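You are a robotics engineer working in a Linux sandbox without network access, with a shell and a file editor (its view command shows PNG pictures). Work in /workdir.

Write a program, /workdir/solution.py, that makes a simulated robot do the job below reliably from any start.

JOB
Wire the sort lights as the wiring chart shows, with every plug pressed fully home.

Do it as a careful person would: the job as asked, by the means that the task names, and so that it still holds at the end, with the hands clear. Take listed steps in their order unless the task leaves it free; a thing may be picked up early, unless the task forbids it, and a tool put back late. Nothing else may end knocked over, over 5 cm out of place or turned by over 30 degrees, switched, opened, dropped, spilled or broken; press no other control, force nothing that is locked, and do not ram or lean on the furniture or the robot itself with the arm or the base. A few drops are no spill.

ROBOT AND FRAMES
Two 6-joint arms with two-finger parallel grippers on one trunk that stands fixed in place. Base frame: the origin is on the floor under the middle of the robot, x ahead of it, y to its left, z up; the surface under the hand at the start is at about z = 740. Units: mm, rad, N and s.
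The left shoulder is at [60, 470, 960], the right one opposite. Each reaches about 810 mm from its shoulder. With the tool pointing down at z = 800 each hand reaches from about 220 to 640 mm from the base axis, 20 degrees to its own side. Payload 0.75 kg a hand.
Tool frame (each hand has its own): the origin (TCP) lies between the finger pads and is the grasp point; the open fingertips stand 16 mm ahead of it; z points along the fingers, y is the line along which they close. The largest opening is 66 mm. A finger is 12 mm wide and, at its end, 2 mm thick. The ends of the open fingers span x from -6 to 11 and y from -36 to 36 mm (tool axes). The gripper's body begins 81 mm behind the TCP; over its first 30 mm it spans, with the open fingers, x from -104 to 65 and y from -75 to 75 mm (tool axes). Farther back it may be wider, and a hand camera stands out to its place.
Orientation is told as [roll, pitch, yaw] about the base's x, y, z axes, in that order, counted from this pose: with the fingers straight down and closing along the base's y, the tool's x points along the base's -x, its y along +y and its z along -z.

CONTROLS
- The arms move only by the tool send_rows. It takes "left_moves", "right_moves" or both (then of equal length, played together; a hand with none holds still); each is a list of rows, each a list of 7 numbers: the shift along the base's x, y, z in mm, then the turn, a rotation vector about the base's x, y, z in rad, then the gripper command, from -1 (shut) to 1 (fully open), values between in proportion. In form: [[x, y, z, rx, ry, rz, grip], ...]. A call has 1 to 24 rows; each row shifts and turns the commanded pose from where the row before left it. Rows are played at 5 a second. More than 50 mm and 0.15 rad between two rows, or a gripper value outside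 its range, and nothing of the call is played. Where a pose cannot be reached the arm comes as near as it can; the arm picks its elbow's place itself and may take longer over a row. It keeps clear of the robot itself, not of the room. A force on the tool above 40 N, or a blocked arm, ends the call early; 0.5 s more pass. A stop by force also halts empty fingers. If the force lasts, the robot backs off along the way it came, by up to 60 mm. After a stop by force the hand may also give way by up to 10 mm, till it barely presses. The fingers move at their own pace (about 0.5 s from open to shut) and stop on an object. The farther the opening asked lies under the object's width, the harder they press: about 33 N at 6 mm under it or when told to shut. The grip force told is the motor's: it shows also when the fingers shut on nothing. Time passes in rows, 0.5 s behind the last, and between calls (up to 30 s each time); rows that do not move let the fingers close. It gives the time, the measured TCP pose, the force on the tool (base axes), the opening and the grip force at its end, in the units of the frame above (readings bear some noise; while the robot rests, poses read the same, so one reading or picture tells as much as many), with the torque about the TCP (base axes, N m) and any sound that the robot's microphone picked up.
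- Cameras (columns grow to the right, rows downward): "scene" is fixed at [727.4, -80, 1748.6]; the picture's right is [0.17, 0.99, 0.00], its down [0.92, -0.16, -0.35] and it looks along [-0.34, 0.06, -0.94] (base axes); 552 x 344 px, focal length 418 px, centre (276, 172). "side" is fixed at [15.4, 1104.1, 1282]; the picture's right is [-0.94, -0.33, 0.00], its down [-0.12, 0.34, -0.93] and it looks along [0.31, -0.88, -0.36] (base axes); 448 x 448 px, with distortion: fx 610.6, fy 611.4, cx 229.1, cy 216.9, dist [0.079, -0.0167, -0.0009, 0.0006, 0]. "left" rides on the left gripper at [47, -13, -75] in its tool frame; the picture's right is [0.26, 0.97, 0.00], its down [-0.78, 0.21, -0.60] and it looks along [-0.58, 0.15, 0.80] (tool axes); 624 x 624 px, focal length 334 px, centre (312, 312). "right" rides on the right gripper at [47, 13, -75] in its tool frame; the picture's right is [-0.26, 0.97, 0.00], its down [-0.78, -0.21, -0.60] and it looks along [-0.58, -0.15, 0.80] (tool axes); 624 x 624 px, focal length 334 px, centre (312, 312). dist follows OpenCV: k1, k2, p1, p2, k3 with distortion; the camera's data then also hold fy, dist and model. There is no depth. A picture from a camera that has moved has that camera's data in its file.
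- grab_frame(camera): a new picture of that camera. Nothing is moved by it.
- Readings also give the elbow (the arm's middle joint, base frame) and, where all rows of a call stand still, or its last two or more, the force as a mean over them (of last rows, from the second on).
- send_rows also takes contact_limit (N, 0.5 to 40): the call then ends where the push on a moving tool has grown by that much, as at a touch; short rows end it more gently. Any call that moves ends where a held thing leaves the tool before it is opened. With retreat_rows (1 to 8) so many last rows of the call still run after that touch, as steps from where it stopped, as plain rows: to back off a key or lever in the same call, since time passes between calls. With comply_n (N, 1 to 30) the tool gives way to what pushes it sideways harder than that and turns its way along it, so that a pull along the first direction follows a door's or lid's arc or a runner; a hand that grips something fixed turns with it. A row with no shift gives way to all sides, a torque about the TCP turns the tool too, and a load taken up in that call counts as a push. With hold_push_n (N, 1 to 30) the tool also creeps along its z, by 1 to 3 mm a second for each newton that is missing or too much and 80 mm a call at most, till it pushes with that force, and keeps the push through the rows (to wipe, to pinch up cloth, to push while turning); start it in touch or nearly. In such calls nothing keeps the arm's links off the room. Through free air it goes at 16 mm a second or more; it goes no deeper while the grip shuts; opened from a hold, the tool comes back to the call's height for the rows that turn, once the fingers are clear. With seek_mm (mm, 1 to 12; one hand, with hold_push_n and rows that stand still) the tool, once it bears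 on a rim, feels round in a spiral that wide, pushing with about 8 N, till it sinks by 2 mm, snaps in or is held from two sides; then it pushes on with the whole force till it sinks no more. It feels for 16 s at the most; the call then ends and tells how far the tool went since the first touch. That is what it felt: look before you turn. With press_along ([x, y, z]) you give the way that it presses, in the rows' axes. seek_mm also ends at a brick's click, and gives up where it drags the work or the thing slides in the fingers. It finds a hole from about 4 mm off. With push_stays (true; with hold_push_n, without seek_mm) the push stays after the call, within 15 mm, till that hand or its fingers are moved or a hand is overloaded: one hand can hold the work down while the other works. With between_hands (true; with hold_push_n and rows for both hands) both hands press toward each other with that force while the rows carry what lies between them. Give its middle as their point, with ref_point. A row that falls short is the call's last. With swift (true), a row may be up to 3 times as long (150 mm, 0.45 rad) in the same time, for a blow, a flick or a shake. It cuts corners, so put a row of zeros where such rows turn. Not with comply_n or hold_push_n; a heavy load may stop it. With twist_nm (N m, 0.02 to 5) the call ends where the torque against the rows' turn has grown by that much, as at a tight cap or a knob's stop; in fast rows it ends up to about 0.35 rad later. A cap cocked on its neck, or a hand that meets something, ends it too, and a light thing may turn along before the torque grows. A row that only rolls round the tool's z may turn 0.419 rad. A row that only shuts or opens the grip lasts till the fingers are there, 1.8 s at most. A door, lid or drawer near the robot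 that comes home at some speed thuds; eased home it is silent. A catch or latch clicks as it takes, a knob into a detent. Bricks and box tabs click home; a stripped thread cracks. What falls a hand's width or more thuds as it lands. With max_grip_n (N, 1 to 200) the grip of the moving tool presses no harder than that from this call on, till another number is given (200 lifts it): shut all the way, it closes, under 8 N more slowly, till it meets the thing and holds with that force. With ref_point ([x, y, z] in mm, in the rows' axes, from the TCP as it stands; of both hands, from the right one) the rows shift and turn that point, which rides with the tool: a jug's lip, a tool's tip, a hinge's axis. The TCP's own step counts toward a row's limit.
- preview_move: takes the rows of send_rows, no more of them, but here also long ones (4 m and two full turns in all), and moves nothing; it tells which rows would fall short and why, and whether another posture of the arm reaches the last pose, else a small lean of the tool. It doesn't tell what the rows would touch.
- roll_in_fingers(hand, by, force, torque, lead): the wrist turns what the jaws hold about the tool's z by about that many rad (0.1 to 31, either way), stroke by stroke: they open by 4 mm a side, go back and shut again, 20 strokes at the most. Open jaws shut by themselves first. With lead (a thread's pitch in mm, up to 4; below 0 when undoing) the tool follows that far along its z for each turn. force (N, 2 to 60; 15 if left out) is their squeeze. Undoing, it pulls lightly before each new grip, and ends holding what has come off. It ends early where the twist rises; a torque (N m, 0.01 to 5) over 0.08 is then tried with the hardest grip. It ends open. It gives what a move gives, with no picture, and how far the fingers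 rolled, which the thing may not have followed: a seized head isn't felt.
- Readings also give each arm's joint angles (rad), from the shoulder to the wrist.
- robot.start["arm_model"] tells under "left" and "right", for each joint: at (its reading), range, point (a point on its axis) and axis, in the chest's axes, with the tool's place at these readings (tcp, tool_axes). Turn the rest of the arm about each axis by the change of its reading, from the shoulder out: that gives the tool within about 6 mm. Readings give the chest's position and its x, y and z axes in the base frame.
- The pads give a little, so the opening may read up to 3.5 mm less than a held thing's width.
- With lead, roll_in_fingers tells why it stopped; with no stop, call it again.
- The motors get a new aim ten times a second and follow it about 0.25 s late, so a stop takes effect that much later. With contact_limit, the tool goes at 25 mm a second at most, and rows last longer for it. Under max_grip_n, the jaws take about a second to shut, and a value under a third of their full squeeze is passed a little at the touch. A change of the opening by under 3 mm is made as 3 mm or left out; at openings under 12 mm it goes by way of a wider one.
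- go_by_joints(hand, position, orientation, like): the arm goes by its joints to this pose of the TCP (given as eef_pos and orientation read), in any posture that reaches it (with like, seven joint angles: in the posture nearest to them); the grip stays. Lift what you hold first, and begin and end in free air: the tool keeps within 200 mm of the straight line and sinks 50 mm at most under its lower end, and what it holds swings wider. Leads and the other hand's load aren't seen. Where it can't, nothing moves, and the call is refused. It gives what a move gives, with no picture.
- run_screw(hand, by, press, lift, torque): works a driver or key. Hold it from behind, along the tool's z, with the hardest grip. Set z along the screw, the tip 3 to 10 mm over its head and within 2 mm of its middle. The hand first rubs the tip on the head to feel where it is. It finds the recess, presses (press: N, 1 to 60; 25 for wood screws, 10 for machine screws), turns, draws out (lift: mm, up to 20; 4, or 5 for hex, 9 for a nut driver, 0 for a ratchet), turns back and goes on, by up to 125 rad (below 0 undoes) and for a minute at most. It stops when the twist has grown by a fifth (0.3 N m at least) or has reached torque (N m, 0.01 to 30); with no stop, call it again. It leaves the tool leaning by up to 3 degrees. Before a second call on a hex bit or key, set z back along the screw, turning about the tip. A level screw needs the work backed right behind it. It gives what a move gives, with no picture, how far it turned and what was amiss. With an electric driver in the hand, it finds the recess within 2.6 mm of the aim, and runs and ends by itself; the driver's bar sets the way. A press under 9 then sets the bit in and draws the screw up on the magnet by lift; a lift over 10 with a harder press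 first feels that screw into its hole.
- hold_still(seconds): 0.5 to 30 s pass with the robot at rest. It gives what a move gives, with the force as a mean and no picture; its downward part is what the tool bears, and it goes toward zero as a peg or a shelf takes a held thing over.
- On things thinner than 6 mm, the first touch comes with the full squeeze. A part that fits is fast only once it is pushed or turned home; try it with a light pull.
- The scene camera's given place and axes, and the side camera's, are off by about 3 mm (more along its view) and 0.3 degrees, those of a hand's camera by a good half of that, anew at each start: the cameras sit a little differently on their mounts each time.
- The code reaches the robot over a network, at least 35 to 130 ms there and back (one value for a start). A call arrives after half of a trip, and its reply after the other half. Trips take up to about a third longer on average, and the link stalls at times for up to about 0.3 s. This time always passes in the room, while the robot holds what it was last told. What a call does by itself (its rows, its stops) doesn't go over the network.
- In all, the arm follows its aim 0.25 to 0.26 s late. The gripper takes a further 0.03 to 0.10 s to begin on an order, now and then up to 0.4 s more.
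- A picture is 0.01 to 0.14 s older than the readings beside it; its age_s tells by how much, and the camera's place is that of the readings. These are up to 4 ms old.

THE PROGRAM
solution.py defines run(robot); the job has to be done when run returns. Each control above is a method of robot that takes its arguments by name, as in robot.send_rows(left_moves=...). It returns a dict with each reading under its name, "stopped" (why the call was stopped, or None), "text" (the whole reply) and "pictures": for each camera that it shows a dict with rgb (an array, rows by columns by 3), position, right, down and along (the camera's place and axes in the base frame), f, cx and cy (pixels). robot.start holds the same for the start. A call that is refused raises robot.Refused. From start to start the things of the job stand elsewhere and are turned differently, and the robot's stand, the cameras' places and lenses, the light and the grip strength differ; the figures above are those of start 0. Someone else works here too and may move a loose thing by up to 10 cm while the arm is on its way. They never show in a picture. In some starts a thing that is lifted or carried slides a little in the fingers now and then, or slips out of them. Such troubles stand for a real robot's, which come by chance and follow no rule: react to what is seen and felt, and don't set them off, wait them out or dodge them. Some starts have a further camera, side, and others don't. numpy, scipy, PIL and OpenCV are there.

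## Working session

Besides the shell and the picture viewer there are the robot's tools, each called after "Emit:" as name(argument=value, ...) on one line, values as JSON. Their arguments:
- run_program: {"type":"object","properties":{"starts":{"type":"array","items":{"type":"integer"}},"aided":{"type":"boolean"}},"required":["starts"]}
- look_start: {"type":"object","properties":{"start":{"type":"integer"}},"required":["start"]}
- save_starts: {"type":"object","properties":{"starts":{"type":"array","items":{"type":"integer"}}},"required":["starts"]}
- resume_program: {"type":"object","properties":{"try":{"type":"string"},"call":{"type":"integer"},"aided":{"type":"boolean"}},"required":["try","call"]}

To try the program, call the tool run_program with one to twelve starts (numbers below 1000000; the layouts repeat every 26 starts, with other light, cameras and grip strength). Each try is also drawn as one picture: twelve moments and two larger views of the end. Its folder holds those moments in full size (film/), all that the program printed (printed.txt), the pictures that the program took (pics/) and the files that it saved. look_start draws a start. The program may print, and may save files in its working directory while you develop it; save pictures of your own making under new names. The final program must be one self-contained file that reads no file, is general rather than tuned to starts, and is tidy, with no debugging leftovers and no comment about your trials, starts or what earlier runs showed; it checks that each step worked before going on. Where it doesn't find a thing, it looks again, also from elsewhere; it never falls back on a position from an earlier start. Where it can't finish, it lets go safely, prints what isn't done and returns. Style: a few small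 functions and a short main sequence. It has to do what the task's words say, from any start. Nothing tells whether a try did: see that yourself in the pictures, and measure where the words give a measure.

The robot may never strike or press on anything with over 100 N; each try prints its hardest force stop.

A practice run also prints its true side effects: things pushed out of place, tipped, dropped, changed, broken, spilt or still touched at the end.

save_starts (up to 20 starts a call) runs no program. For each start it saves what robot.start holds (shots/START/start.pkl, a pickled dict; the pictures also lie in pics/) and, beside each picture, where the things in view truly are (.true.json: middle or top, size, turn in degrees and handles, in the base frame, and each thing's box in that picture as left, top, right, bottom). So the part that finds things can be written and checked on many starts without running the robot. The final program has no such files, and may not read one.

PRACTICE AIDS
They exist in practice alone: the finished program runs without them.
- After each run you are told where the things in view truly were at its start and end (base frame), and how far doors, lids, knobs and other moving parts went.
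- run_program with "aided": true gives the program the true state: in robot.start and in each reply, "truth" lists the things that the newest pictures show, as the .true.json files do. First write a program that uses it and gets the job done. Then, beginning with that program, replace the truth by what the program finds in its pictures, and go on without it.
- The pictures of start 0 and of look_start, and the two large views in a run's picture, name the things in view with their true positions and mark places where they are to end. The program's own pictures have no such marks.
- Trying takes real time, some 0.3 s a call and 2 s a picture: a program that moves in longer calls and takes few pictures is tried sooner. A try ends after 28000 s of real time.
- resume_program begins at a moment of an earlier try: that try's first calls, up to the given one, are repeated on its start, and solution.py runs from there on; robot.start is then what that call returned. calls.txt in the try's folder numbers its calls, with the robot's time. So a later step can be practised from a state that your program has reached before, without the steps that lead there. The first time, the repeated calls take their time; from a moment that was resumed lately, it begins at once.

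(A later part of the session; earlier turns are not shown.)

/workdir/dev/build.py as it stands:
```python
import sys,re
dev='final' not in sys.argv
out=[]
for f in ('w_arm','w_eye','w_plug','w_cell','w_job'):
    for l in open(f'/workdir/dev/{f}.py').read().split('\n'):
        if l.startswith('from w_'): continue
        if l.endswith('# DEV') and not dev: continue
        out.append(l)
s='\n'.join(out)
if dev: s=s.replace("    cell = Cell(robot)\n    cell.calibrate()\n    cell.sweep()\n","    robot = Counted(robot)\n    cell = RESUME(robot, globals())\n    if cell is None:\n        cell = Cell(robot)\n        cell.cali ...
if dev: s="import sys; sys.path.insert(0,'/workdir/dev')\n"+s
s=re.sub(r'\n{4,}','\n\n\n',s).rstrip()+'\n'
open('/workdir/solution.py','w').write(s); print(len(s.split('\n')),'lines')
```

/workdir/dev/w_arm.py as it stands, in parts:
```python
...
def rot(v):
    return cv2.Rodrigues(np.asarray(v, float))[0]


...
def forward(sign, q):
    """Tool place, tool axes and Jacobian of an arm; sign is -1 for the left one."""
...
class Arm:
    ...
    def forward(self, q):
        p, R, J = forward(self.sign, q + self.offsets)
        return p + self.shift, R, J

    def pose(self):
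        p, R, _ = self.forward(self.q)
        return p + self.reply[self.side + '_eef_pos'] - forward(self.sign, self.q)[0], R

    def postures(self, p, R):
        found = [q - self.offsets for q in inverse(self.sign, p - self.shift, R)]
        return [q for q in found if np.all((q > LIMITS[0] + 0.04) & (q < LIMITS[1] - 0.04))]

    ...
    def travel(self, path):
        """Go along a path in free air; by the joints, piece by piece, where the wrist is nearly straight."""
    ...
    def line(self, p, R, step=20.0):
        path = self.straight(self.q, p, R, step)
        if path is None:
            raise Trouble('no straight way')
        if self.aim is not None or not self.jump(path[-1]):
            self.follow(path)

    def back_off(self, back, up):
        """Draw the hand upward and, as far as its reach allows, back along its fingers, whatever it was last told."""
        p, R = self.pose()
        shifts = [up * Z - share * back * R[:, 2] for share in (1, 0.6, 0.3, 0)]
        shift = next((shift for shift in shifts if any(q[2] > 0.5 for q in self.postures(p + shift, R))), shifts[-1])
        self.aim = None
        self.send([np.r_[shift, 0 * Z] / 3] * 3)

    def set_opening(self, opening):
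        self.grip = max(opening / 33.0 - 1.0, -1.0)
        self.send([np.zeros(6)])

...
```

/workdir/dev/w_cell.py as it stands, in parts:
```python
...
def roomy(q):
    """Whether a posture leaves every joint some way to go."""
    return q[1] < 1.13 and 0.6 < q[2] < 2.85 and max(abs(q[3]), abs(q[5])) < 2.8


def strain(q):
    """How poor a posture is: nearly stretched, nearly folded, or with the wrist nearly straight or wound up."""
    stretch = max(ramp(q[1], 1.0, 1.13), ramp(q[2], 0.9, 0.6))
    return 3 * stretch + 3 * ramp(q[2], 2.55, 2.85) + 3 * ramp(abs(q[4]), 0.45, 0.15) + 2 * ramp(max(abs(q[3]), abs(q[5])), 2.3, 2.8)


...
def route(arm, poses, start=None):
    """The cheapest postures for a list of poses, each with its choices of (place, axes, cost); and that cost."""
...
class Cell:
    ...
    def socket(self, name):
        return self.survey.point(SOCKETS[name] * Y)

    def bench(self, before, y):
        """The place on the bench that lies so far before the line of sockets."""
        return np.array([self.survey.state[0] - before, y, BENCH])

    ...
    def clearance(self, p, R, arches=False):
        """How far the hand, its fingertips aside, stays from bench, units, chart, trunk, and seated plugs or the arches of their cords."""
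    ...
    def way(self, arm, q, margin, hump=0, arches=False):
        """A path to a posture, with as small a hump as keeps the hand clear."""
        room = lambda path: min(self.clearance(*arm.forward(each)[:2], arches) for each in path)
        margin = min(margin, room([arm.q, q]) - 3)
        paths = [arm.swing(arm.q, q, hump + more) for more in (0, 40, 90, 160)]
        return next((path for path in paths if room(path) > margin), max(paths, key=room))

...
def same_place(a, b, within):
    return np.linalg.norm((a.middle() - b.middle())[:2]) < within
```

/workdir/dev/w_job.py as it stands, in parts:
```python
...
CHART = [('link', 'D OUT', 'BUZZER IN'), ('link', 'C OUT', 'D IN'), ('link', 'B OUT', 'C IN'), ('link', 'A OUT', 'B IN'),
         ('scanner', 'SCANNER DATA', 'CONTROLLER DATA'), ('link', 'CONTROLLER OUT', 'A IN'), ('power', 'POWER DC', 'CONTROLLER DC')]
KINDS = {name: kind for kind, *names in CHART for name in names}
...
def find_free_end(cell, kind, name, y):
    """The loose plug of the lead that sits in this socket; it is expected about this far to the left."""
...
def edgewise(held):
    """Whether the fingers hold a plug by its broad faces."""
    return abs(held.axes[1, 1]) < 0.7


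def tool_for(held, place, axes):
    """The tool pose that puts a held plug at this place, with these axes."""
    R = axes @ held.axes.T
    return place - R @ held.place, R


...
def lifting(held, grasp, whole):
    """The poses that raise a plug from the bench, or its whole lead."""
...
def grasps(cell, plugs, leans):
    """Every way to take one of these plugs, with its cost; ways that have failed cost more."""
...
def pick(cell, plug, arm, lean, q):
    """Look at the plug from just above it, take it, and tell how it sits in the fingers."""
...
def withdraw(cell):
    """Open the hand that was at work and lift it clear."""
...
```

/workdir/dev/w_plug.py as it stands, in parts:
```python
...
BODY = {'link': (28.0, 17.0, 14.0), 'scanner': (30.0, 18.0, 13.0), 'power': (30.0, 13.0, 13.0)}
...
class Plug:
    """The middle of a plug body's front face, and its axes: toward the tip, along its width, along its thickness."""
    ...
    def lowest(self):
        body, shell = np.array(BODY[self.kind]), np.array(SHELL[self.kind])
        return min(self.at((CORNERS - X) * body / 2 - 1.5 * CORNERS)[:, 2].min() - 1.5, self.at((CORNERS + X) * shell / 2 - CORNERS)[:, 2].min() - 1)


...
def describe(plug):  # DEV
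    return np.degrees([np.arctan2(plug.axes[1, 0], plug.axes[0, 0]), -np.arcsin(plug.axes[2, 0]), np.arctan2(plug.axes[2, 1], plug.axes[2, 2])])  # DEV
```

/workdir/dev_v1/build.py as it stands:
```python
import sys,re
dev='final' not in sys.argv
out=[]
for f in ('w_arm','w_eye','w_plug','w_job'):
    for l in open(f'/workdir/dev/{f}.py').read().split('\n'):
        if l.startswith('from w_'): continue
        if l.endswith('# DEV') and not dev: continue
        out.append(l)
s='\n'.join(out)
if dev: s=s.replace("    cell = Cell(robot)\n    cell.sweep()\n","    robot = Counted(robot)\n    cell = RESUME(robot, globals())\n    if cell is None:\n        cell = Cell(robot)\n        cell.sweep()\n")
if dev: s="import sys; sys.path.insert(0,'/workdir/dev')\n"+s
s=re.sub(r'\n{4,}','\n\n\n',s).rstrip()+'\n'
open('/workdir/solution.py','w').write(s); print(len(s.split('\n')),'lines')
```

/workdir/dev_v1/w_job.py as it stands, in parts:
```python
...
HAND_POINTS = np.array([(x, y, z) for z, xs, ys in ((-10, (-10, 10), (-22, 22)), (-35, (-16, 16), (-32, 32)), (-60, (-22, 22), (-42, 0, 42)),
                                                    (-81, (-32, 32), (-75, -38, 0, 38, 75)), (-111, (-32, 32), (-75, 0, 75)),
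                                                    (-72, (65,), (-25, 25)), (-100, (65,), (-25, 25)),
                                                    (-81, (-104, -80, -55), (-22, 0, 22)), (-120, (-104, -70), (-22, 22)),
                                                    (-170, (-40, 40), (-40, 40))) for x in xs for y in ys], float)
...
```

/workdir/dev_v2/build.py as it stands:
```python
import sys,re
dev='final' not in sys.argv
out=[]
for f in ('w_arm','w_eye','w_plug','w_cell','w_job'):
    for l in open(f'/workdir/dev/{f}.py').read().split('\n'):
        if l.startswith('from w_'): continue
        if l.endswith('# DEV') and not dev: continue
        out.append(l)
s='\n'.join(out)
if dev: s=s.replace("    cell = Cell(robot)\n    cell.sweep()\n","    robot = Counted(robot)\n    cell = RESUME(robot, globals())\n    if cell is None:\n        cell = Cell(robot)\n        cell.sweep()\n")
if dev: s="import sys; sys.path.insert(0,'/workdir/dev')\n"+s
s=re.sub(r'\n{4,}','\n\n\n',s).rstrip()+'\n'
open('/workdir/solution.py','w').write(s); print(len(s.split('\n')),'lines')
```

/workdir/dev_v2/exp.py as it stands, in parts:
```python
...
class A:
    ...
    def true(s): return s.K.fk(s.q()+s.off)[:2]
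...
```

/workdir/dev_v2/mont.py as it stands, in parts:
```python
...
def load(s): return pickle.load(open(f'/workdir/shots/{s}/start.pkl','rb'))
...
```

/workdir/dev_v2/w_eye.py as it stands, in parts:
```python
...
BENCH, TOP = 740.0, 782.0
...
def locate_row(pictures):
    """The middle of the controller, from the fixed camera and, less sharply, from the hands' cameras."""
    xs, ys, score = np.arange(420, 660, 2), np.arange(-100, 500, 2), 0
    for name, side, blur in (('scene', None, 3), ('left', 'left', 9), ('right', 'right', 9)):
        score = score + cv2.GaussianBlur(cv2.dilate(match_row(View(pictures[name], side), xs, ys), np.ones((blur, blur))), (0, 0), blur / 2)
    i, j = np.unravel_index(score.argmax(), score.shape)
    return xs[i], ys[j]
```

```bash
cd /workdir/dev; cat > t_lay.py <<'E'
import os; os.environ['OFFLINE']='1'
from w_job import *; import json,pickle,glob
for s in range(26):
    st=pickle.load(open(f'/workdir/shots/{s}/start.pkl','rb')); x,y=locate_row(st['pictures']); P={}
    for f in glob.glob(f'/workdir/shots/{s}/pics/*.true.json'):
        for t in json.load(open(f))['things']:
            if t['name'].endswith('plug'): P[(round(t['centre'][1]),round(t['centre'][0]))]=t['name'][0]
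    print(s,x,y,'|',' '.join('%s%d,%d'%(P[k],k[0],x-k[1]) for k in sorted(P)))
E
python3 t_lay.py
```

```text
0 560 138 | l-153,165 l-95,181 s-39,128 s13,135 l88,130 l139,140 p211,117 p263,110 l302,157 l353,152
1 506 142 | l-154,157 l-110,185 s-9,139 s36,165 l40,88 l91,99 p178,78 p230,77 l290,131 l333,102
2 554 202 | l-101,87 l-51,102 s33,108 s84,115 l124,75 l176,80 p216,102 p267,114 l276,182 l328,176
3 512 194 | l-125,161 l-77,140 s1,110 s49,88 l144,116 l186,85 p268,117 p320,124 l392,109 l444,115
4 564 242 | l-47,129 l5,137 s87,135 s132,161 l168,79 l218,94 p289,111 p340,103 l398,139 l449,131
5 564 288 | l-6,130 l46,124 s90,110 s138,90 l209,107 l261,100 p322,138 p372,125 l507,92 l558,82
6 508 238 | l-29,122 l23,128 s89,181 s135,157 l204,137 l257,141 p306,99 p358,98 l435,92 l482,113
7 554 94 | l-184,123 l-132,122 s-64,155 s-12,156 l32,117 l84,97 p128,112 p161,169 l252,171 l301,154
8 570 256 | l-35,123 l17,122 s67,136 s119,134 l166,117 l218,124 p276,150 p318,128 l411,97 l462,103
9 558 242 | l-64,175 l-14,160 s64,149 s94,89 l183,103 l231,124 p314,101 p366,105 l424,161 l469,135
10 502 294 | l-24,118 l28,121 s83,115 s135,114 l214,136 l263,120 p355,132 p407,125 l492,107 l542,121
11 510 304 | l-11,162 l36,140 s86,122 s136,105 l215,112 l261,136 p363,138 p415,138 l452,143 l504,142
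12 558 198 | l-112,144 l-61,132 s-7,142 s45,148 l138,120 l185,142 p231,122 p283,129 l344,133 l396,131
13 552 138 | l-163,140 l-119,113 s41,168 l60,82 s92,177 l112,89 p207,89 p254,113 l344,86 l396,81
14 514 92 | l-219,159 l-169,144 s-72,159 s-30,128 l20,107 l72,122 p111,147 p163,153 l273,102 l325,110
15 558 146 | l-121,170 l-69,178 s-24,107 s23,129 l96,99 l148,101 p185,86 p237,95 l335,127 l385,141
16 560 242 | l-61,159 l-14,137 s49,90 s100,92 l181,142 l230,125 p302,110 p350,90 l407,93 l459,91
17 554 96 | l-214,91 l-165,90 s-103,116 s-53,115 l22,113 l66,113 p125,92 p176,93 l270,120 l319,103
18 506 146 | l-149,90 l-98,79 s-39,119 s9,143 l108,138 l154,115 p219,124 p270,115 l341,125 l391,110
19 562 200 | l-122,92 l-71,82 s10,87 s62,89 l130,117 l177,133 p227,101 p275,122 l329,132 l380,126
20 564 98 | l-230,107 l-178,104 s-112,95 s-61,104 l7,135 l59,137 p155,128 p199,102 l300,113 l352,115
21 552 296 | l27,188 l76,205 s120,110 s171,122 l225,104 l277,112 p317,122 p367,135 l453,86 l504,78
22 556 190 | l-119,79 l-68,84 s18,162 s64,136 l122,136 l173,124 p251,116 p293,145 l403,71 l455,72
23 506 236 | l-56,130 l-9,133 s60,131 s106,156 l187,112 l234,135 p277,114 p329,115 l390,98 l441,103
24 552 186 | l-92,150 l-44,131 s24,111 s76,105 l123,108 l175,105 p247,121 p298,125 l382,111 l433,104
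25 558 92 | l-225,77 l-174,83 s-109,97 s-58,108 l40,90 l91,80 p153,138 p196,133 l294,130 l343,113
```

```bash
cd /workdir/dev; cp -r ../dev ../dev_v3; cat > after.py <<'E'
import numpy as np
G=find_free_end.__globals__
anchor=[n for n in cell.seated if any(n in names and any(m not in cell.seated for m in names) for k,*names in CHART)][-1]
kind=KINDS[anchor]; names=[m for k,*ns in CHART if anchor in ns for m in ns if m!=anchor]; a=cell.socket(anchor)
flip=1
for before,dy,heading in ((235,0,180),(235,0,180),(190,0,180),(190,90,140),(190,-90,220),(150,-90,180),(190,0,240),(190,0,120),(235,0,180),(150,0,180),(0,0,0)):
  for rep in range(3):
    try:
        plug=find_free_end(cell,kind,anchor,cell.landing)[0]
        choice=min(grasps(cell,[plug],range(44,125,8)),key=lambda o:o[0])[1:]
        LOG('RES',(plug.place-a)[:2],describe(plug),plug.score)
        if not before: break
        cell.untouched=[o for o in cell.loose if not same_place(o,plug,15)]
        arm=choice[1]; held=pick(cell,*choice); cell.loose=list(cell.untouched); cell.tried=[]
        target=Plug(kind,cell.bench(before,a[1]+dy)+7*Z,rot(np.radians(heading)*Z)); opts=[]
        for pitch,roll in ([(p,k*r) for p,rs in ((35,(25,155)),(25,(33,147))) for r in rs for k in (1,-1)] if edgewise(held) else [(0,0),(15,0)]):
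            tipped=Plug(kind,target.place,target.axes@rot(np.radians(pitch)*Y)@rot(np.radians(roll)*X))
            p,R=tool_for(held,target.place+(BENCH+4-tipped.lowest())*Z,tipped.axes)
            st=[strain(q) for q in arm.postures(p,R) if roomy(q)]
            if st and cell.clearance(p,R)>2: opts.append((min(st)+(edgewise(held) and 3*((roll%180<90)==(flip>0))),roll,p,R))
        _,roll,p,R=min(opts,key=lambda o:o[0]); flip=-flip if edgewise(held) else flip
        keys=route(arm,lifting(held,arm.pose(),False)+[[(p+45*Z,R,0)]],arm.q)[1]
        for q in keys[1:]: arm.travel(cell.way(arm,q,15))
        arm.line(p,R,10); arm.set_opening(BODY[kind][1]+14); arm.back_off(40,30); cell.landing=p[1]
        LOG('RES lay',before,dy,heading,roll,edgewise(held),len(opts)); break
    except Trouble as t:
        LOG('RES trouble',t,cell.arms[1].opening); withdraw(cell)
END=1
E
echo "024_start13 98" > resume.txt; python3 build.py; grep -n "^98\b\|^ *98 " ../runs/024_start13/calls.txt | head
```

```text
1318 lines
98:98 121.2 s go_by_joints
```

Emit:
resume_program(try="024_start13", call=98)

```text
start 13: the program crashed; ended at 344 s after 194 calls; force stops 0; side effects: light lead6 a is still touched; picture: runs/025_start13/film.png
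truly, at the start (base frame, mm): power lead middle [360.0, 184.0, 743.0]; power plug middle [439.0, 254.0, 746.0], turned -63.0 degrees; power plug middle [463.0, 207.0, 746.0], turned -63.0 degrees; scanner lead middle [279.0, 48.0, 743.0]; scanner plug middle [375.0, 92.0, 746.0], turned -79.0 degrees; scanner plug middle [384.0, 41.0, 746.0], turned -79.0 degrees; link lead middle [364.0, 379.0, 743.0]; link plug middle [471.0, 396.0, 747.0], turned -95.0 degrees; link plug middle [466.0, 344.0, 747.0], turned -95.0 degrees; link lead middle [364.0, 71.0, 749.0]; link plug middle [463.0, 112.0, 747.0], turned -83.0 degrees; link plug middle [470.0, 60.0, 747.0], turned -83.0 degrees; link lead middle [337.0, -87.0, 743.0]; link plug middle [439.0, -119.0, 747.0], turned -121.0 degrees; link plug middle [412.0, -163.0, 747.0], turned -121.0 degrees; link lead middle [355.0, -216.0, 743.0]
truly, at the end (base frame, mm): power lead middle [360.0, 184.0, 743.0]; power plug middle [439.0, 254.0, 746.0], turned -63.0 degrees; power plug middle [463.0, 207.0, 746.0], turned -63.0 degrees; scanner lead middle [279.0, 48.0, 743.0]; scanner plug middle [375.0, 92.0, 746.0], turned -79.0 degrees; scanner plug middle [384.0, 41.0, 746.0], turned -79.0 degrees; link lead middle [364.0, 379.0, 743.0]; link plug middle [471.0, 396.0, 747.0], turned -95.0 degrees; link plug middle [466.0, 344.0, 747.0], turned -95.0 degrees; link lead middle [364.0, 71.0, 749.0]; link plug middle [463.0, 112.0, 747.0], turned -83.0 degrees; link plug middle [470.0, 60.0, 747.0], turned -83.0 degrees; link lead middle [337.0, -87.0, 743.0]; link plug middle [439.0, -119.0, 747.0], turned -121.0 degrees; link plug middle [412.0, -163.0, 747.0], turned -121.0 degrees; link lead middle [355.0,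 -216.0, 743.0]
Traceback (most recent call last):
  File "solution.py", line 1304, in run
    cell = RESUME(robot, globals())
  File "/workdir/dev/devlog.py", line 62, in RESUME
    H=dict(G); H.update(kw); H['cell']=cell; exec(open('/workdir/dev/after.py').read(),H)
                                             ~~~~^^^^^^^^^^^^^^^^^^^^^^^^^^^^^^^^^^^^^^^^
  File "<string>", line 21, in <module>
ValueError: min() iterable argument is empty
```

```bash
cd /workdir; grep -a "RES\|picked\|TROUBLE" runs/025_start13/log.txt | cut -c1-150; ls runs/025_start13/keep | tr '\n' ' ' | sed 's/.pkl//g'
```

```text
RESUMED 024_start13 98 step
RES [-146.0 -23.7] [162.4 11.4 -8.7] 0.70
picked 12.80 33.20 [16.9 -0.8 20.0] 60.02
RES lay 235 0 180 155 True 4
RES [-112.5 -31.7] [167.9 7.6 83.2] 0.71
picked 12.80 33.40 [17.7 1.6 26.6] 52.71
RES lay 235 0 180 25 True 4
RES [-241.6 8.4] [-153.5 11.5 90.4] 0.82
picked 12.80 33.00 [16.6 0.3 22.7] 52.04
RES lay 190 0 180 155 True 4
RES [-192.3 13.2] [158.6 3.2 2.5] 0.92
picked 15.80 33.00 [18.5 -0.9 19.6] 60.09
RES lay 190 90 140 0 False 2
RES [-186.7 91.3] [138.4 2.9 3.1] 0.73
picked 15.80 32.40 [16.7 0.1 20.6] 51.91
RES lay 190 -90 220 0 False 2
RES [-192.8 -79.3] [-168.8 -0.9 5.6] 0.82
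picked 15.90 32.70 [17.0 0.9 20.4] 60.12
RES lay 150 -90 180 0 False 2
RES [-149.0 -84.8] [179.7 5.3 -3.9] 0.90
picked 15.90 33.00 [15.5 0.1 21.7] 51.97
RES lay 190 0 240 0 False 2
RES [-200.2 15.0] [173.3 6.8 8.4] 0.75
picked 15.80 32.90 [18.2 0.2 19.6] 60.12
RES lay 190 0 120 0 False 2
RES [-186.3 -5.6] [161.1 4.5 1.2] 0.93
picked 15.80 33.30 [19.5 0.5 16.2] 68.22
RES lay 235 0 180 0 False 2
RES [-232.3 2.9] [171.0 9.6 112.1] 0.70
picked 15.80 33.00 [16.7 -0.4 21.1] 52.21
001_look 002_look 003_look 004_near 005_look 006_look 007_near 008_look 009_near 010_look 011_look 012_look 013_look 014_look 015_near 016_look 017_look 018_look 019_near 020_look 021_near 022_look 023_near 024_look 025_look 026_look 027_near 028_look 029_look 030_look 031_look 032_look 033_near 034_look 035_look 036_look 037_near 
```

```bash
cd /workdir; python3 dev/k.py -c 4 -s 380 025_start13 3 6 8 14 18 20 22 36
```

```text
(no output)
```

View /workdir/dev/a.png

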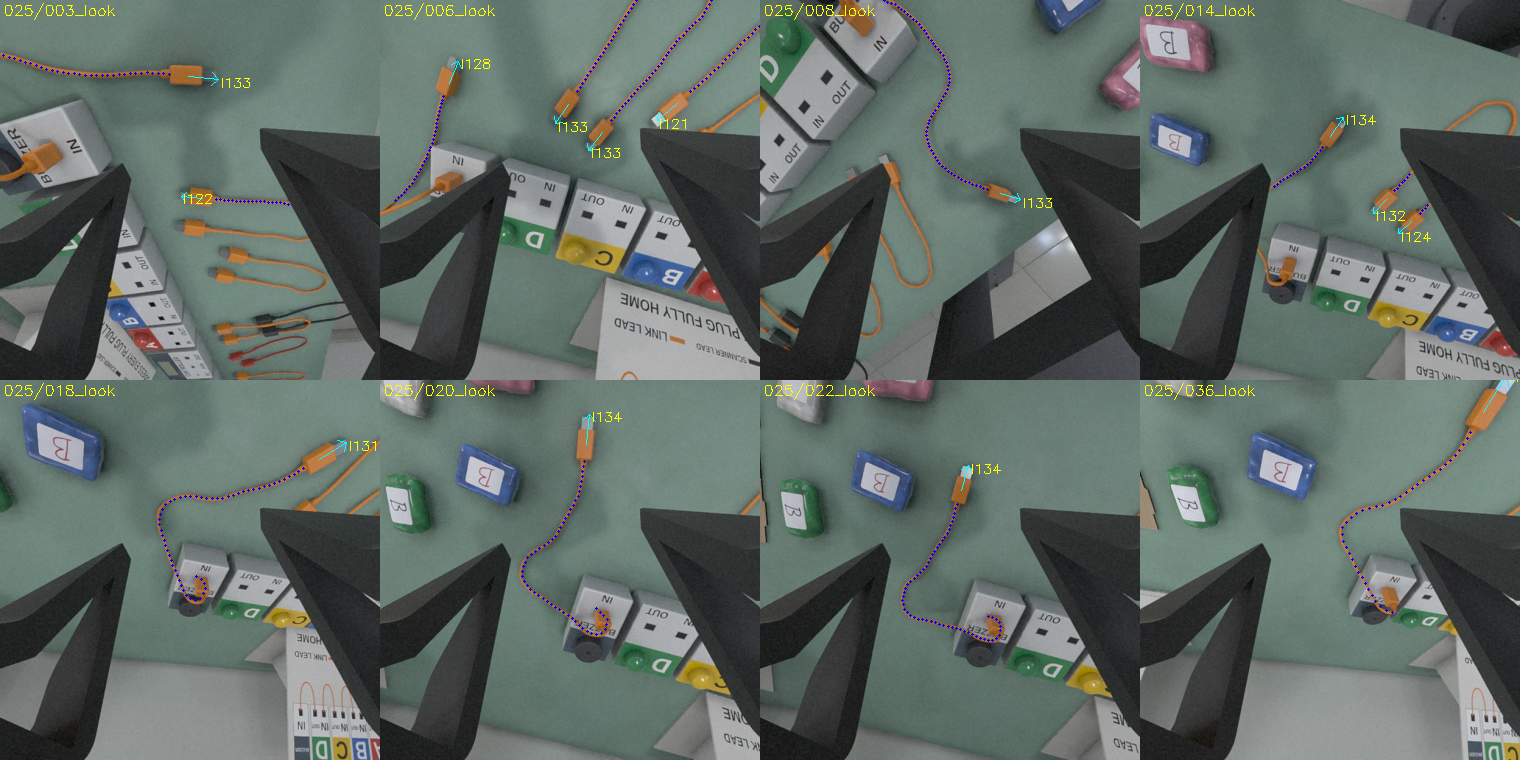

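```bash
cd /workdir; rm dev/after.py; awk '/CHECK 161 /,/CHECK 190 /' runs/024_start4/log.txt | grep -av "lying\|row " | cut -c1-190 | head -44; sed -n 165,176p runs/024_start4/calls.txt
```

```text
CHECK 161 step 185.80
jump right [349.6 -82.3 891.8] [0.84 0.47 1.49 0.25 1.12 1.78] [-0.002 -0.005 0.003 0.002 0.000 -0.006] 189.00
KEEP 28 look
look [340.0 -64.7 749.0] 0.96 ('l', 371, -90, 10, 1.33) ('l', 365, -39, 10, 1.33) ('l', 428, 3, 10, 1.32)
PLAN ['C OUT', 'D IN'] right 56 [370.0 -91.9 746.9] [6.9 -0.9 -2.4] 0.81 0.00 [1.11 0.67 1.84 1.98 -0.54 1.98]
jump right [330.8 -96.6 839.8] [1.17 0.42 1.91 2.22 -0.67 1.75] [-0.000 -0.005 0.000 -0.002 0.003 -0.001] 194.40
follow right 3 [341.0 -95.4 786.1] [1.15 0.56 1.89 2.07 -0.58 1.91] [0.010 -0.045 0.012 0.028 -0.020 -0.036] 195.50
KEEP 29 near
near 0.77 [369.0 -91.4 747.0] [7.3 -0.7 -0.9] was [370.0 -91.9 746.9] [6.9 -0.9 -2.4]
follow right 4 [344.7 -94.6 776.3] [1.14 0.59 1.88 2.04 -0.56 1.93] [0.011 -0.044 0.011 0.036 -0.023 -0.039] 197.10
follow right 5 [351.5 -93.7 766.4] [1.13 0.62 1.87 2.02 -0.55 1.94] [0.006 -0.040 0.011 0.033 -0.016 -0.034] 198.80
  settle [-3.7 -0.2 17.6]
  settle [0.6 2.7 12.9]
  settle [0.0 2.7 11.9]
follow right 6 [358.3 -92.8 755.1] [1.11 0.66 1.84 1.99 -0.53 1.97] [0.008 -0.043 0.010 0.044 -0.019 -0.047] 203.00
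picked 0.00 26.10 [9.0 1.2 35.2] 55.85
TROUBLE the fingers do not hold the plug
CHECK 176 step 206.10
jump right [350.8 -82.8 891.8] [0.84 0.47 1.49 0.25 1.12 1.78] [0.001 0.000 0.005 -0.002 -0.004 -0.001] 209.20
KEEP 30 look
look [341.2 -65.2 749.0] 0.96 ('l', 371, -91, 10, 1.33) ('l', 365, -40, 10, 1.32) ('l', 430, 4, 10, 1.31)
PLAN ['C OUT', 'D IN'] right 60 [364.4 -39.8 748.1] [8.1 -3.8 -2.5] 0.83 0.16 [1.17 0.75 1.63 2.18 -0.61 1.78]
jump right [326.3 -45.3 841.3] [1.22 0.52 1.70 2.33 -0.75 1.63] [-0.001 0.001 -0.000 -0.001 0.004 0.001] 214.80
follow right 2 [336.2 -43.8 787.4] [1.20 0.65 1.69 2.23 -0.66 1.75] [0.010 -0.038 0.008 0.032 -0.021 -0.030] 215.80
KEEP 31 near
near 0.81 [363.3 -39.8 747.1] [8.4 -0.6 -1.2] was [364.4 -39.8 748.1] [8.1 -3.8 -2.5]
follow right 4 [341.0 -43.0 777.5] [1.17 0.68 1.65 2.33 -0.64 1.64] [0.010 -0.036 0.010 0.017 -0.017 -0.013] 217.60
follow right 5 [347.1 -42.2 767.2] [1.16 0.71 1.63 2.32 -0.63 1.65] [0.006 -0.039 0.018 0.019 -0.017 -0.016] 219.20
  settle [-5.1 -1.3 17.0]
  settle [0.4 0.3 11.8]
  settle [1.2 2.4 11.7]
follow right 6 [353.1 -41.3 755.3] [1.15 0.74 1.61 2.30 -0.61 1.66] [0.008 -0.036 0.013 0.014 -0.013 -0.008] 223.30
picked 0.00 25.60 [12.3 1.7 33.2] 59.74
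TROUBLE the fingers do not hold the plug
CHECK 191 step 227.20
jump right [350.7 -83.3 891.8] [0.84 0.47 1.49 0.25 1.12 1.78] [-0.000 -0.003 0.001 -0.002 0.000 0.002] 230.60
KEEP 32 look
look [341.1 -65.7 749.0] 0.96 ('l', 428, 3, 10, 1.33) ('l', 370, -91, 10, 1.31) ('l', 361, -19, 20, 1.16)
PLAN ['C OUT', 'D IN'] right 64 [369.7 -92.1 747.4] [7.1 -1.2 -2.4] 0.84 0.00 [1.07 0.65 1.79 2.32 -0.52 1.62]
jump right [337.2 -96.1 844.3] [1.11 0.42 1.83 2.49 -0.69 1.44] [-0.001 -0.005 0.001 -0.002 0.004 0.003] 236.00
follow right 3 [345.4 -95.1 789.3] [1.09 0.55 1.83 2.38 -0.58 1.57] [-0.000 -0.008 0.007 -0.007 0.004 0.005] 237.20
KEEP 33 near
near 0.85 [368.6 -91.7 747.6] [7.5 -1.0 -0.3] was [369.7 -92.1 747.4] [7.1 -1.2 -2.4]
follow right 2 [348.0 -94.4 778.4] [1.09 0.58 1.82 2.37 -0.56 1.57] [-0.003 -0.006 0.012 -0.011 0.011 0.004] 238.40
165 195.5 s send_rows
166 195.6 s grab_frame
167 197.1 s send_rows
168 198.8 s send_rows
169 199.7 s send_rows
170 200.5 s send_rows
171 201.3 s send_rows
172 203.0 s send_rows
173 204.0 s send_rows
174 204.9 s send_rows
175 206.1 s send_rows
176 209.2 s go_by_joints
```

```bash
cd /workdir; python3 dev/k.py -c 4 -s 380 024_start4 28-33; cp dev/a.png dev/m0.png; python3 dev/k.py -c 4 -s 380 024_start6 49-52; python3 - <<'E'
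import cv2,numpy as np
a,b=cv2.imread('/workdir/dev/m0.png'),cv2.imread('/workdir/dev/a.png'); cv2.imwrite('/workdir/dev/a.png',np.vstack([a,b]))
E
```

```text
(no output)
```

View /workdir/dev/a.png

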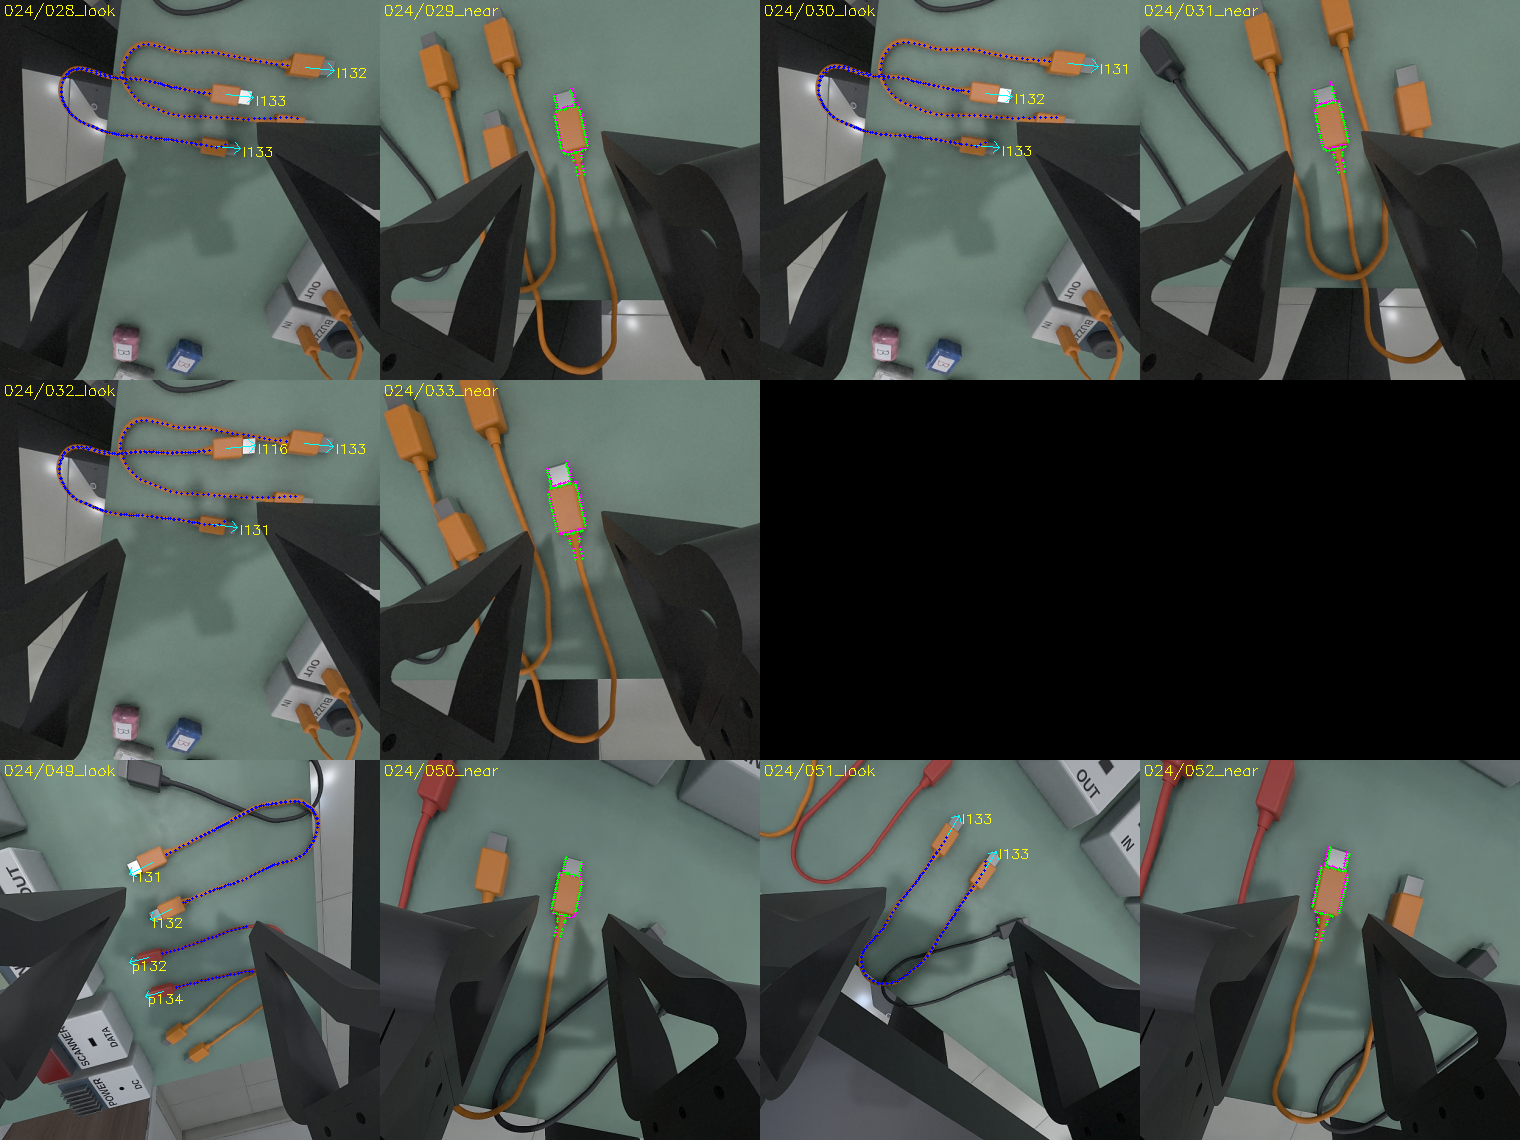

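```bash
cd /workdir/dev; cat > t_keep.py <<'E'
import os; os.environ['OFFLINE']='1'
from w_job import *; import glob,re
rows=[]
for r in sorted(glob.glob('/workdir/runs/02[2-5]*')):
    for l in open(r+'/log.txt',errors='ignore'):
        if l.startswith('follow'):
            B=[np.array(b.split(),float) for b in re.findall(r'\[([^\]]*)\]',l)]; sg=-1 if 'left' in l else 1
            p,R,J=forward(sg,B[1]); e=forward(sg,B[1]+B[2])[0]-p
            P=p+HAND_POINTS@R.T; out=np.maximum(P-[175,0,833],-1e9)[:,[0,2]]; d=np.linalg.norm(np.maximum(out,0),axis=1)+np.minimum(out.max(1),0)
            A=p+np.outer([0,-60,-120,-200],R[:,2]); o=(A-[175,0,833])[:,[0,2]]; da=np.linalg.norm(np.maximum(o,0),axis=1)
            rows.append((d.min(),da.min(),np.linalg.norm(e),r[-11:],l.split()[1][0],p.round(),e.round(),B[1],HAND_POINTS[d.argmin()],l.split()[-1]))
print(len(rows))
for r in sorted(rows,key=lambda r:r[0])[:60]: print('%.0f %.0f | %.0f'%r[:3],*r[3:])
print('big others'); 
for r in [r for r in sorted(rows,key=lambda r:r[0])[60:] if r[2]>14][:40]: print('%.0f %.0f | %.0f'%r[:3],*r[3:])
E
python3 t_keep.py | sed 's/\. / /g; s/  */ /g' | cut -c1-150
```

```text
2629
-17 78 | 39 /022_start1 r [ 301 -131 786.] [-7 -4 38.] [ 1.12 0.41 2.27 -1.88 0.37 -0.73] [-104 -22 -120.] 274.00
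3 107 | 16 /024_start4 r [333 -34 791.] [-5 1 15.] [ 1.2 0.65 1.69 2.23 -0.66 1.75] [-104 -22 -120.] 215.80
3 106 | 21 /024_start6 l [333 194 787.] [-2 -1 21.] [ 1.05 0.41 2.2 -1.17 0.57 -0.95] [-104 -22 -120.] 398.10
5 105 | 5 /022_start2 l [335 272 784.] [ 0 -3 3.] [ 0.84 0.29 2.51 -1.93 0.4 -0.54] [-104 22 -120.] 582.80
5 100 | 5 /022_start1 r [ 328 -172 788.] [1 2 5.] [ 0.98 0.37 2.36 -2.2 0.36 -0.5 ] [-104 -22 -120.] 283.40
6 104 | 29 /024_start6 l [336 194 774.] [-3 -1 29.] [ 1.04 0.45 2.19 -1.21 0.55 -0.91] [-104 -22 -120.] 399.70
6 103 | 2 /024_start3 r [ 335 -269 777.] [1 0 2.] [ 0.79 0.31 2.54 0.81 -0.38 2.77] [-104 -22 -120.] 71.60
8 109 | 17 /024_start4 r [339 -83 789.] [-3 0 17.] [ 1.15 0.56 1.89 2.07 -0.58 1.91] [-104 -22 -120.] 195.50
8 104 | 31 /024_start3 r [ 341 -213 787.] [-5 1 31.] [ 1.04 0.41 2.26 -1.36 0.61 -0.79] [-104 22 -120.] 182.90
10 110 | 3 /024_start6 l [338 255 779.] [ 1 -1 2.] [ 0.93 0.36 2.35 1.81 -0.51 2.27] [-104 -22 -120.] 420.40
11 87 | 4 /022_start1 r [ 334 -165 765.] [1 1 4.] [ 0.98 0.49 2.36 -2.51 0.51 -0.21] [-104 -22 -120.] 285.00
11 109 | 4 /024_start7 l [338 251 784.] [ 1 -3 3.] [ 0.81 0.3 2.5 -2.29 0.34 -0.47] [-104 22 -120.] 739.60
11 117 | 3 /024_start3 r [ 336 -272 790.] [0 1 2.] [ 0.76 0.24 2.51 1.14 -0.26 2.41] [-104 -22 -120.] 70.20
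12 114 | 15 /024_start4 r [340 -32 780.] [-4 1 15.] [ 1.17 0.68 1.65 2.33 -0.64 1.64] [-104 -22 -120.] 217.60
12 108 | 17 /024_start4 r [343 -82 779.] [-4 0 16.] [ 1.14 0.59 1.88 2.04 -0.56 1.93] [-104 -22 -120.] 197.10
13 107 | 29 /024_start6 l [342 194 766.] [-4 -2 29.] [ 1.02 0.48 2.18 -1.26 0.53 -0.88] [-104 -22 -120.] 401.70
13 116 | 6 /022_start1 r [ 335 -161 822.] [0 1 6.] [ 0.98 0.29 2.37 -2.27 0.38 -0.48] [-104 -22 -120.] 289.20
15 108 | 2 /024_start3 r [ 344 -267 768.] [0 1 2.] [ 0.77 0.36 2.51 0.75 -0.39 2.82] [-104 -22 -120.] 72.90
15 107 | 3 /024_start7 l [342 250 771.] [ 1 -2 2.] [ 0.8 0.36 2.49 -2.42 0.38 -0.35] [-104 22 -120.] 740.80
15 113 | 1 /024_start3 r [342 -59 787.] [-1 0 1.] [ 1.21 0.77 1.47 -0.75 1.06 -1.1 ] [-104 22 -120.] 322.90
16 108 | 15 /024_start4 r [346 -83 768.] [-2 0 15.] [ 1.13 0.62 1.87 2.02 -0.55 1.94] [-104 -22 -120.] 198.80
16 112 | 3 /024_start6 l [345 257 769.] [ 1 -2 2.] [ 0.91 0.4 2.34 1.74 -0.5 2.33] [-104 -22 -120.] 421.60
16 117 | 3 /024_start7 r [ 336 -297 783.] [1 1 3.] [ 0.86 0.32 2.38 -1.14 0.56 -0.77] [-104 22 -120.] 176.80
16 119 | 2 /024_start6 l [318 86 756.] [0 0 2.] [ 1.04 0.59 1.85 -0.32 0.46 -2.32] [-104 22 -120.] 606.20
16 109 | 3 024_start13 l [346 98 770.] [ 2 -0 2.] [ 1.16 0.68 1.73 -0.88 0.83 -1.05] [-104 -22 -120.] 819.20
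17 117 | 1 024_start13 l [345 94 780.] [-1 -1 1.] [ 1.15 0.65 1.72 -0.81 0.83 -1.12] [-104 -22 -120.] 818.00
17 112 | 2 /022_start0 r [ 345 -104 787.] [0 1 2.] [ 1.09 0.51 2.03 1.77 -0.44 1.94] [-104 -22 -120.] 273.20
17 82 | 5 /022_start1 r [ 340 -161 757.] [-0 2 4.] [ 0.97 0.53 2.33 -2.54 0.52 -0.19] [-104 -22 -120.] 286.90
17 115 | 14 /024_start4 r [345 -31 770.] [-4 -2 14.] [ 1.16 0.71 1.63 2.32 -0.63 1.65] [-104 -22 -120.] 219.20
18 120 | 3 /024_start6 l [308 92 791.] [-0 0 3.] [ 1.05 0.49 1.87 -0.26 0.56 -2.38] [-104 22 -81.] 601.80
18 112 | 4 /024_start7 r [ 340 -298 773.] [2 1 4.] [ 0.87 0.37 2.38 -1.26 0.57 -0.63] [-104 22 -120.] 178.10
18 111 | 4 /022_start2 l [348 270 764.] [ 2 -3 3.] [ 0.8 0.38 2.46 -2.05 0.39 -0.45] [-104 22 -120.] 584.40
19 122 | 2 /024_start6 l [312 88 781.] [0 1 1.] [ 1.05 0.52 1.87 -0.3 0.51 -2.34] [-104 22 -81.] 603.10
19 112 | 2 /024_start3 r [ 350 -160 779.] [0 0 2.] [ 1.08 0.52 2.05 -1.17 0.64 -0.96] [-104 22 -120.] 193.00
19 117 | 2 /024_start9 r [350 -48 787.] [-1 -2 -0.] [ 1.2 0.76 1.49 -0.79 0.97 -1.22] [-104 22 -120.] 288.40
20 108 | 3 /024_start3 r [ 348 -265 757.] [0 2 2.] [ 0.76 0.41 2.49 0.68 -0.41 2.88] [-104 -22 -120.] 75.00
20 124 | 2 /024_start6 l [337 261 791.] [ 0 -1 2.] [ 0.89 0.3 2.33 2.09 -0.5 1.97] [-104 -22 -120.] 419.10
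20 120 | 2 /024_start6 l [313 86 770.] [-0 1 2.] [ 1.05 0.55 1.86 -0.31 0.49 -2.33] [-104 22 -81.] 604.30
20 117 | 1 /024_start3 r [346 -60 781.] [-1 -0 0.] [ 1.19 0.77 1.48 -0.73 1.02 -1.13] [-104 22 -120.] 324.30
20 108 | 29 /024_start6 l [350 197 752.] [-3 -2 29.] [ 1 0.53 2.16 -1.31 0.52 -0.84] [-104 -22 -120.] 406.50
21 127 | 2 /024_start4 r [345 -83 781.] [ 0 -2 0.] [ 1.09 0.58 1.82 2.37 -0.56 1.57] [-104 -22 -120.] 238.40
22 126 | 1 /024_start3 r [ 349 -164 788.] [-1 0 1.] [ 1.04 0.47 2.04 -0.97 0.61 -1.2 ] [-104 22 -120.] 191.60
23 115 | 3 /024_start6 l [352 258 757.] [ 1 -2 1.] [ 0.89 0.45 2.32 1.67 -0.49 2.39] [-104 -22 -120.] 423.60
23 118 | 15 /024_start4 r [351 -28 761.] [-3 1 14.] [ 1.15 0.74 1.61 2.3 -0.61 1.66] [-104 -22 -120.] 223.30
24 114 | 3 /024_start7 r [ 345 -301 763.] [2 1 2.] [ 0.85 0.41 2.37 -1.32 0.56 -0.58] [-104 22 -120.] 179.30
25 111 | 4 /024_start7 l [352 249 762.] [ 1 -2 3.] [ 0.78 0.41 2.46 -2.47 0.4 -0.32] [-104 22 -120.] 742.10
25 128 | 3 /024_start6 r [349 6 783.] [-1 -3 0.] [ 1.18 0.8 1.37 -0.63 0.82 -1.57] [-104 -22 -120.] 299.10
25 127 | 1 /024_start4 r [350 -83 770.] [-1 -0 -0.] [ 1.08 0.61 1.81 2.35 -0.54 1.59] [-104 -22 -120.] 239.50
26 131 | 2 /024_start4 r [346 -86 792.] [-0 -0 2.] [ 1.09 0.55 1.83 2.38 -0.58 1.57] [-104 -22 -120.] 237.20
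26 111 | 4 /022_start2 l [355 265 754.] [ 2 -3 3.] [ 0.79 0.43 2.43 -2.13 0.4 -0.39] [-104 22 -120.] 586.30
26 110 | 17 /024_start4 r [356 -80 758.] [-3 1 16.] [ 1.11 0.66 1.84 1.99 -0.53 1.97] [-104 -22 -120.] 203.00
26 113 | 2 024_start13 l [356 97 761.] [-1 -0 2.] [ 1.14 0.71 1.71 -0.9 0.81 -1.04] [-104 -22 -120.] 820.40
27 115 | 2 /024_start3 r [ 358 -163 770.] [0 2 2.] [ 1.06 0.55 2.04 -1.21 0.63 -0.94] [-104 22 -120.] 194.30
27 124 | 3 /024_start9 r [ 359 -232 791.] [0 2 1.] [ 0.9 0.35 2.35 1.47 -0.45 2.33] [-104 -22 -120.] 71.00
27 113 | 1 /024_start8 r [ 345 -151 773.] [ 0 -0 1.] [ 1.13 0.66 1.78 -0.82 0.98 -0.86] [-104 22 -120.] 218.80
28 133 | 4 /024_start3 r [ 345 -263 821.] [-0 2 3.] [ 0.78 0.15 2.51 1.23 -0.29 2.31] [-104 -22 -120.] 79.00
28 120 | 1 /024_start3 r [354 -67 766.] [-1 0 0.] [ 1.17 0.8 1.48 -0.74 1 -1.13] [-104 22 -120.] 325.60
28 113 | 3 /024_start7 r [ 350 -305 750.] [1 2 3.] [ 0.83 0.46 2.36 -1.39 0.55 -0.53] [-104 22 -120.] 181.30
29 134 | 5 /024_start7 l [353 248 813.] [ 2 -2 4.] [ 0.78 0.21 2.47 -2.09 0.28 -0.73] [-104 22 -120.] 747.40
29 114 | 2 /022_start0 r [358 -99 769.] [-0 2 2.] [ 1.07 0.58 1.99 1.66 -0.43 2.04] [-104 -22 -120.] 274.80
big others
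112 158 | 17 /022_start2 r [ 423 -309 752.] [ 7 2 15.] [0.28 0.52 2.39 2.58 0.54 0.2 ] [-104 -22 -120.] 121.30
142 205 | 38 /022_start0 l [374 41 882.] [ 1 9 37.] [ 0.98 0.64 1.22 -0.12 1.2 -2.17] [-104 22 -81.] 549.20
180 244 | 16 024_start13 r [ 320 -225 1036.] [ 6 -12 -8.] [ 1.26 -0.22 2.31 -1.34 1.09 1.96] [ 65 25 -72.] 545.10
218 252 | 15 024_start25 l [427 124 760.] [ 9 0 13.] [0.67 1.05 0.91 0.22 1.52 0.47] [ 65 -25 -72.] 1043.90
245 320 | 19 024_start25 r [ 495 -314 761.] [ 3 4 19.] [ 0.42 0.77 1.44 -0.2 1.1 -0.65] [ 32 75 -81.] 389.80
293 307 | 53 /022_start0 l [470 228 921.] [ 37 -35 15.] [ 0.55 0.64 1.1 -0.04 1.64 -0.01] [ 10 -22 -10.] 539.50
```

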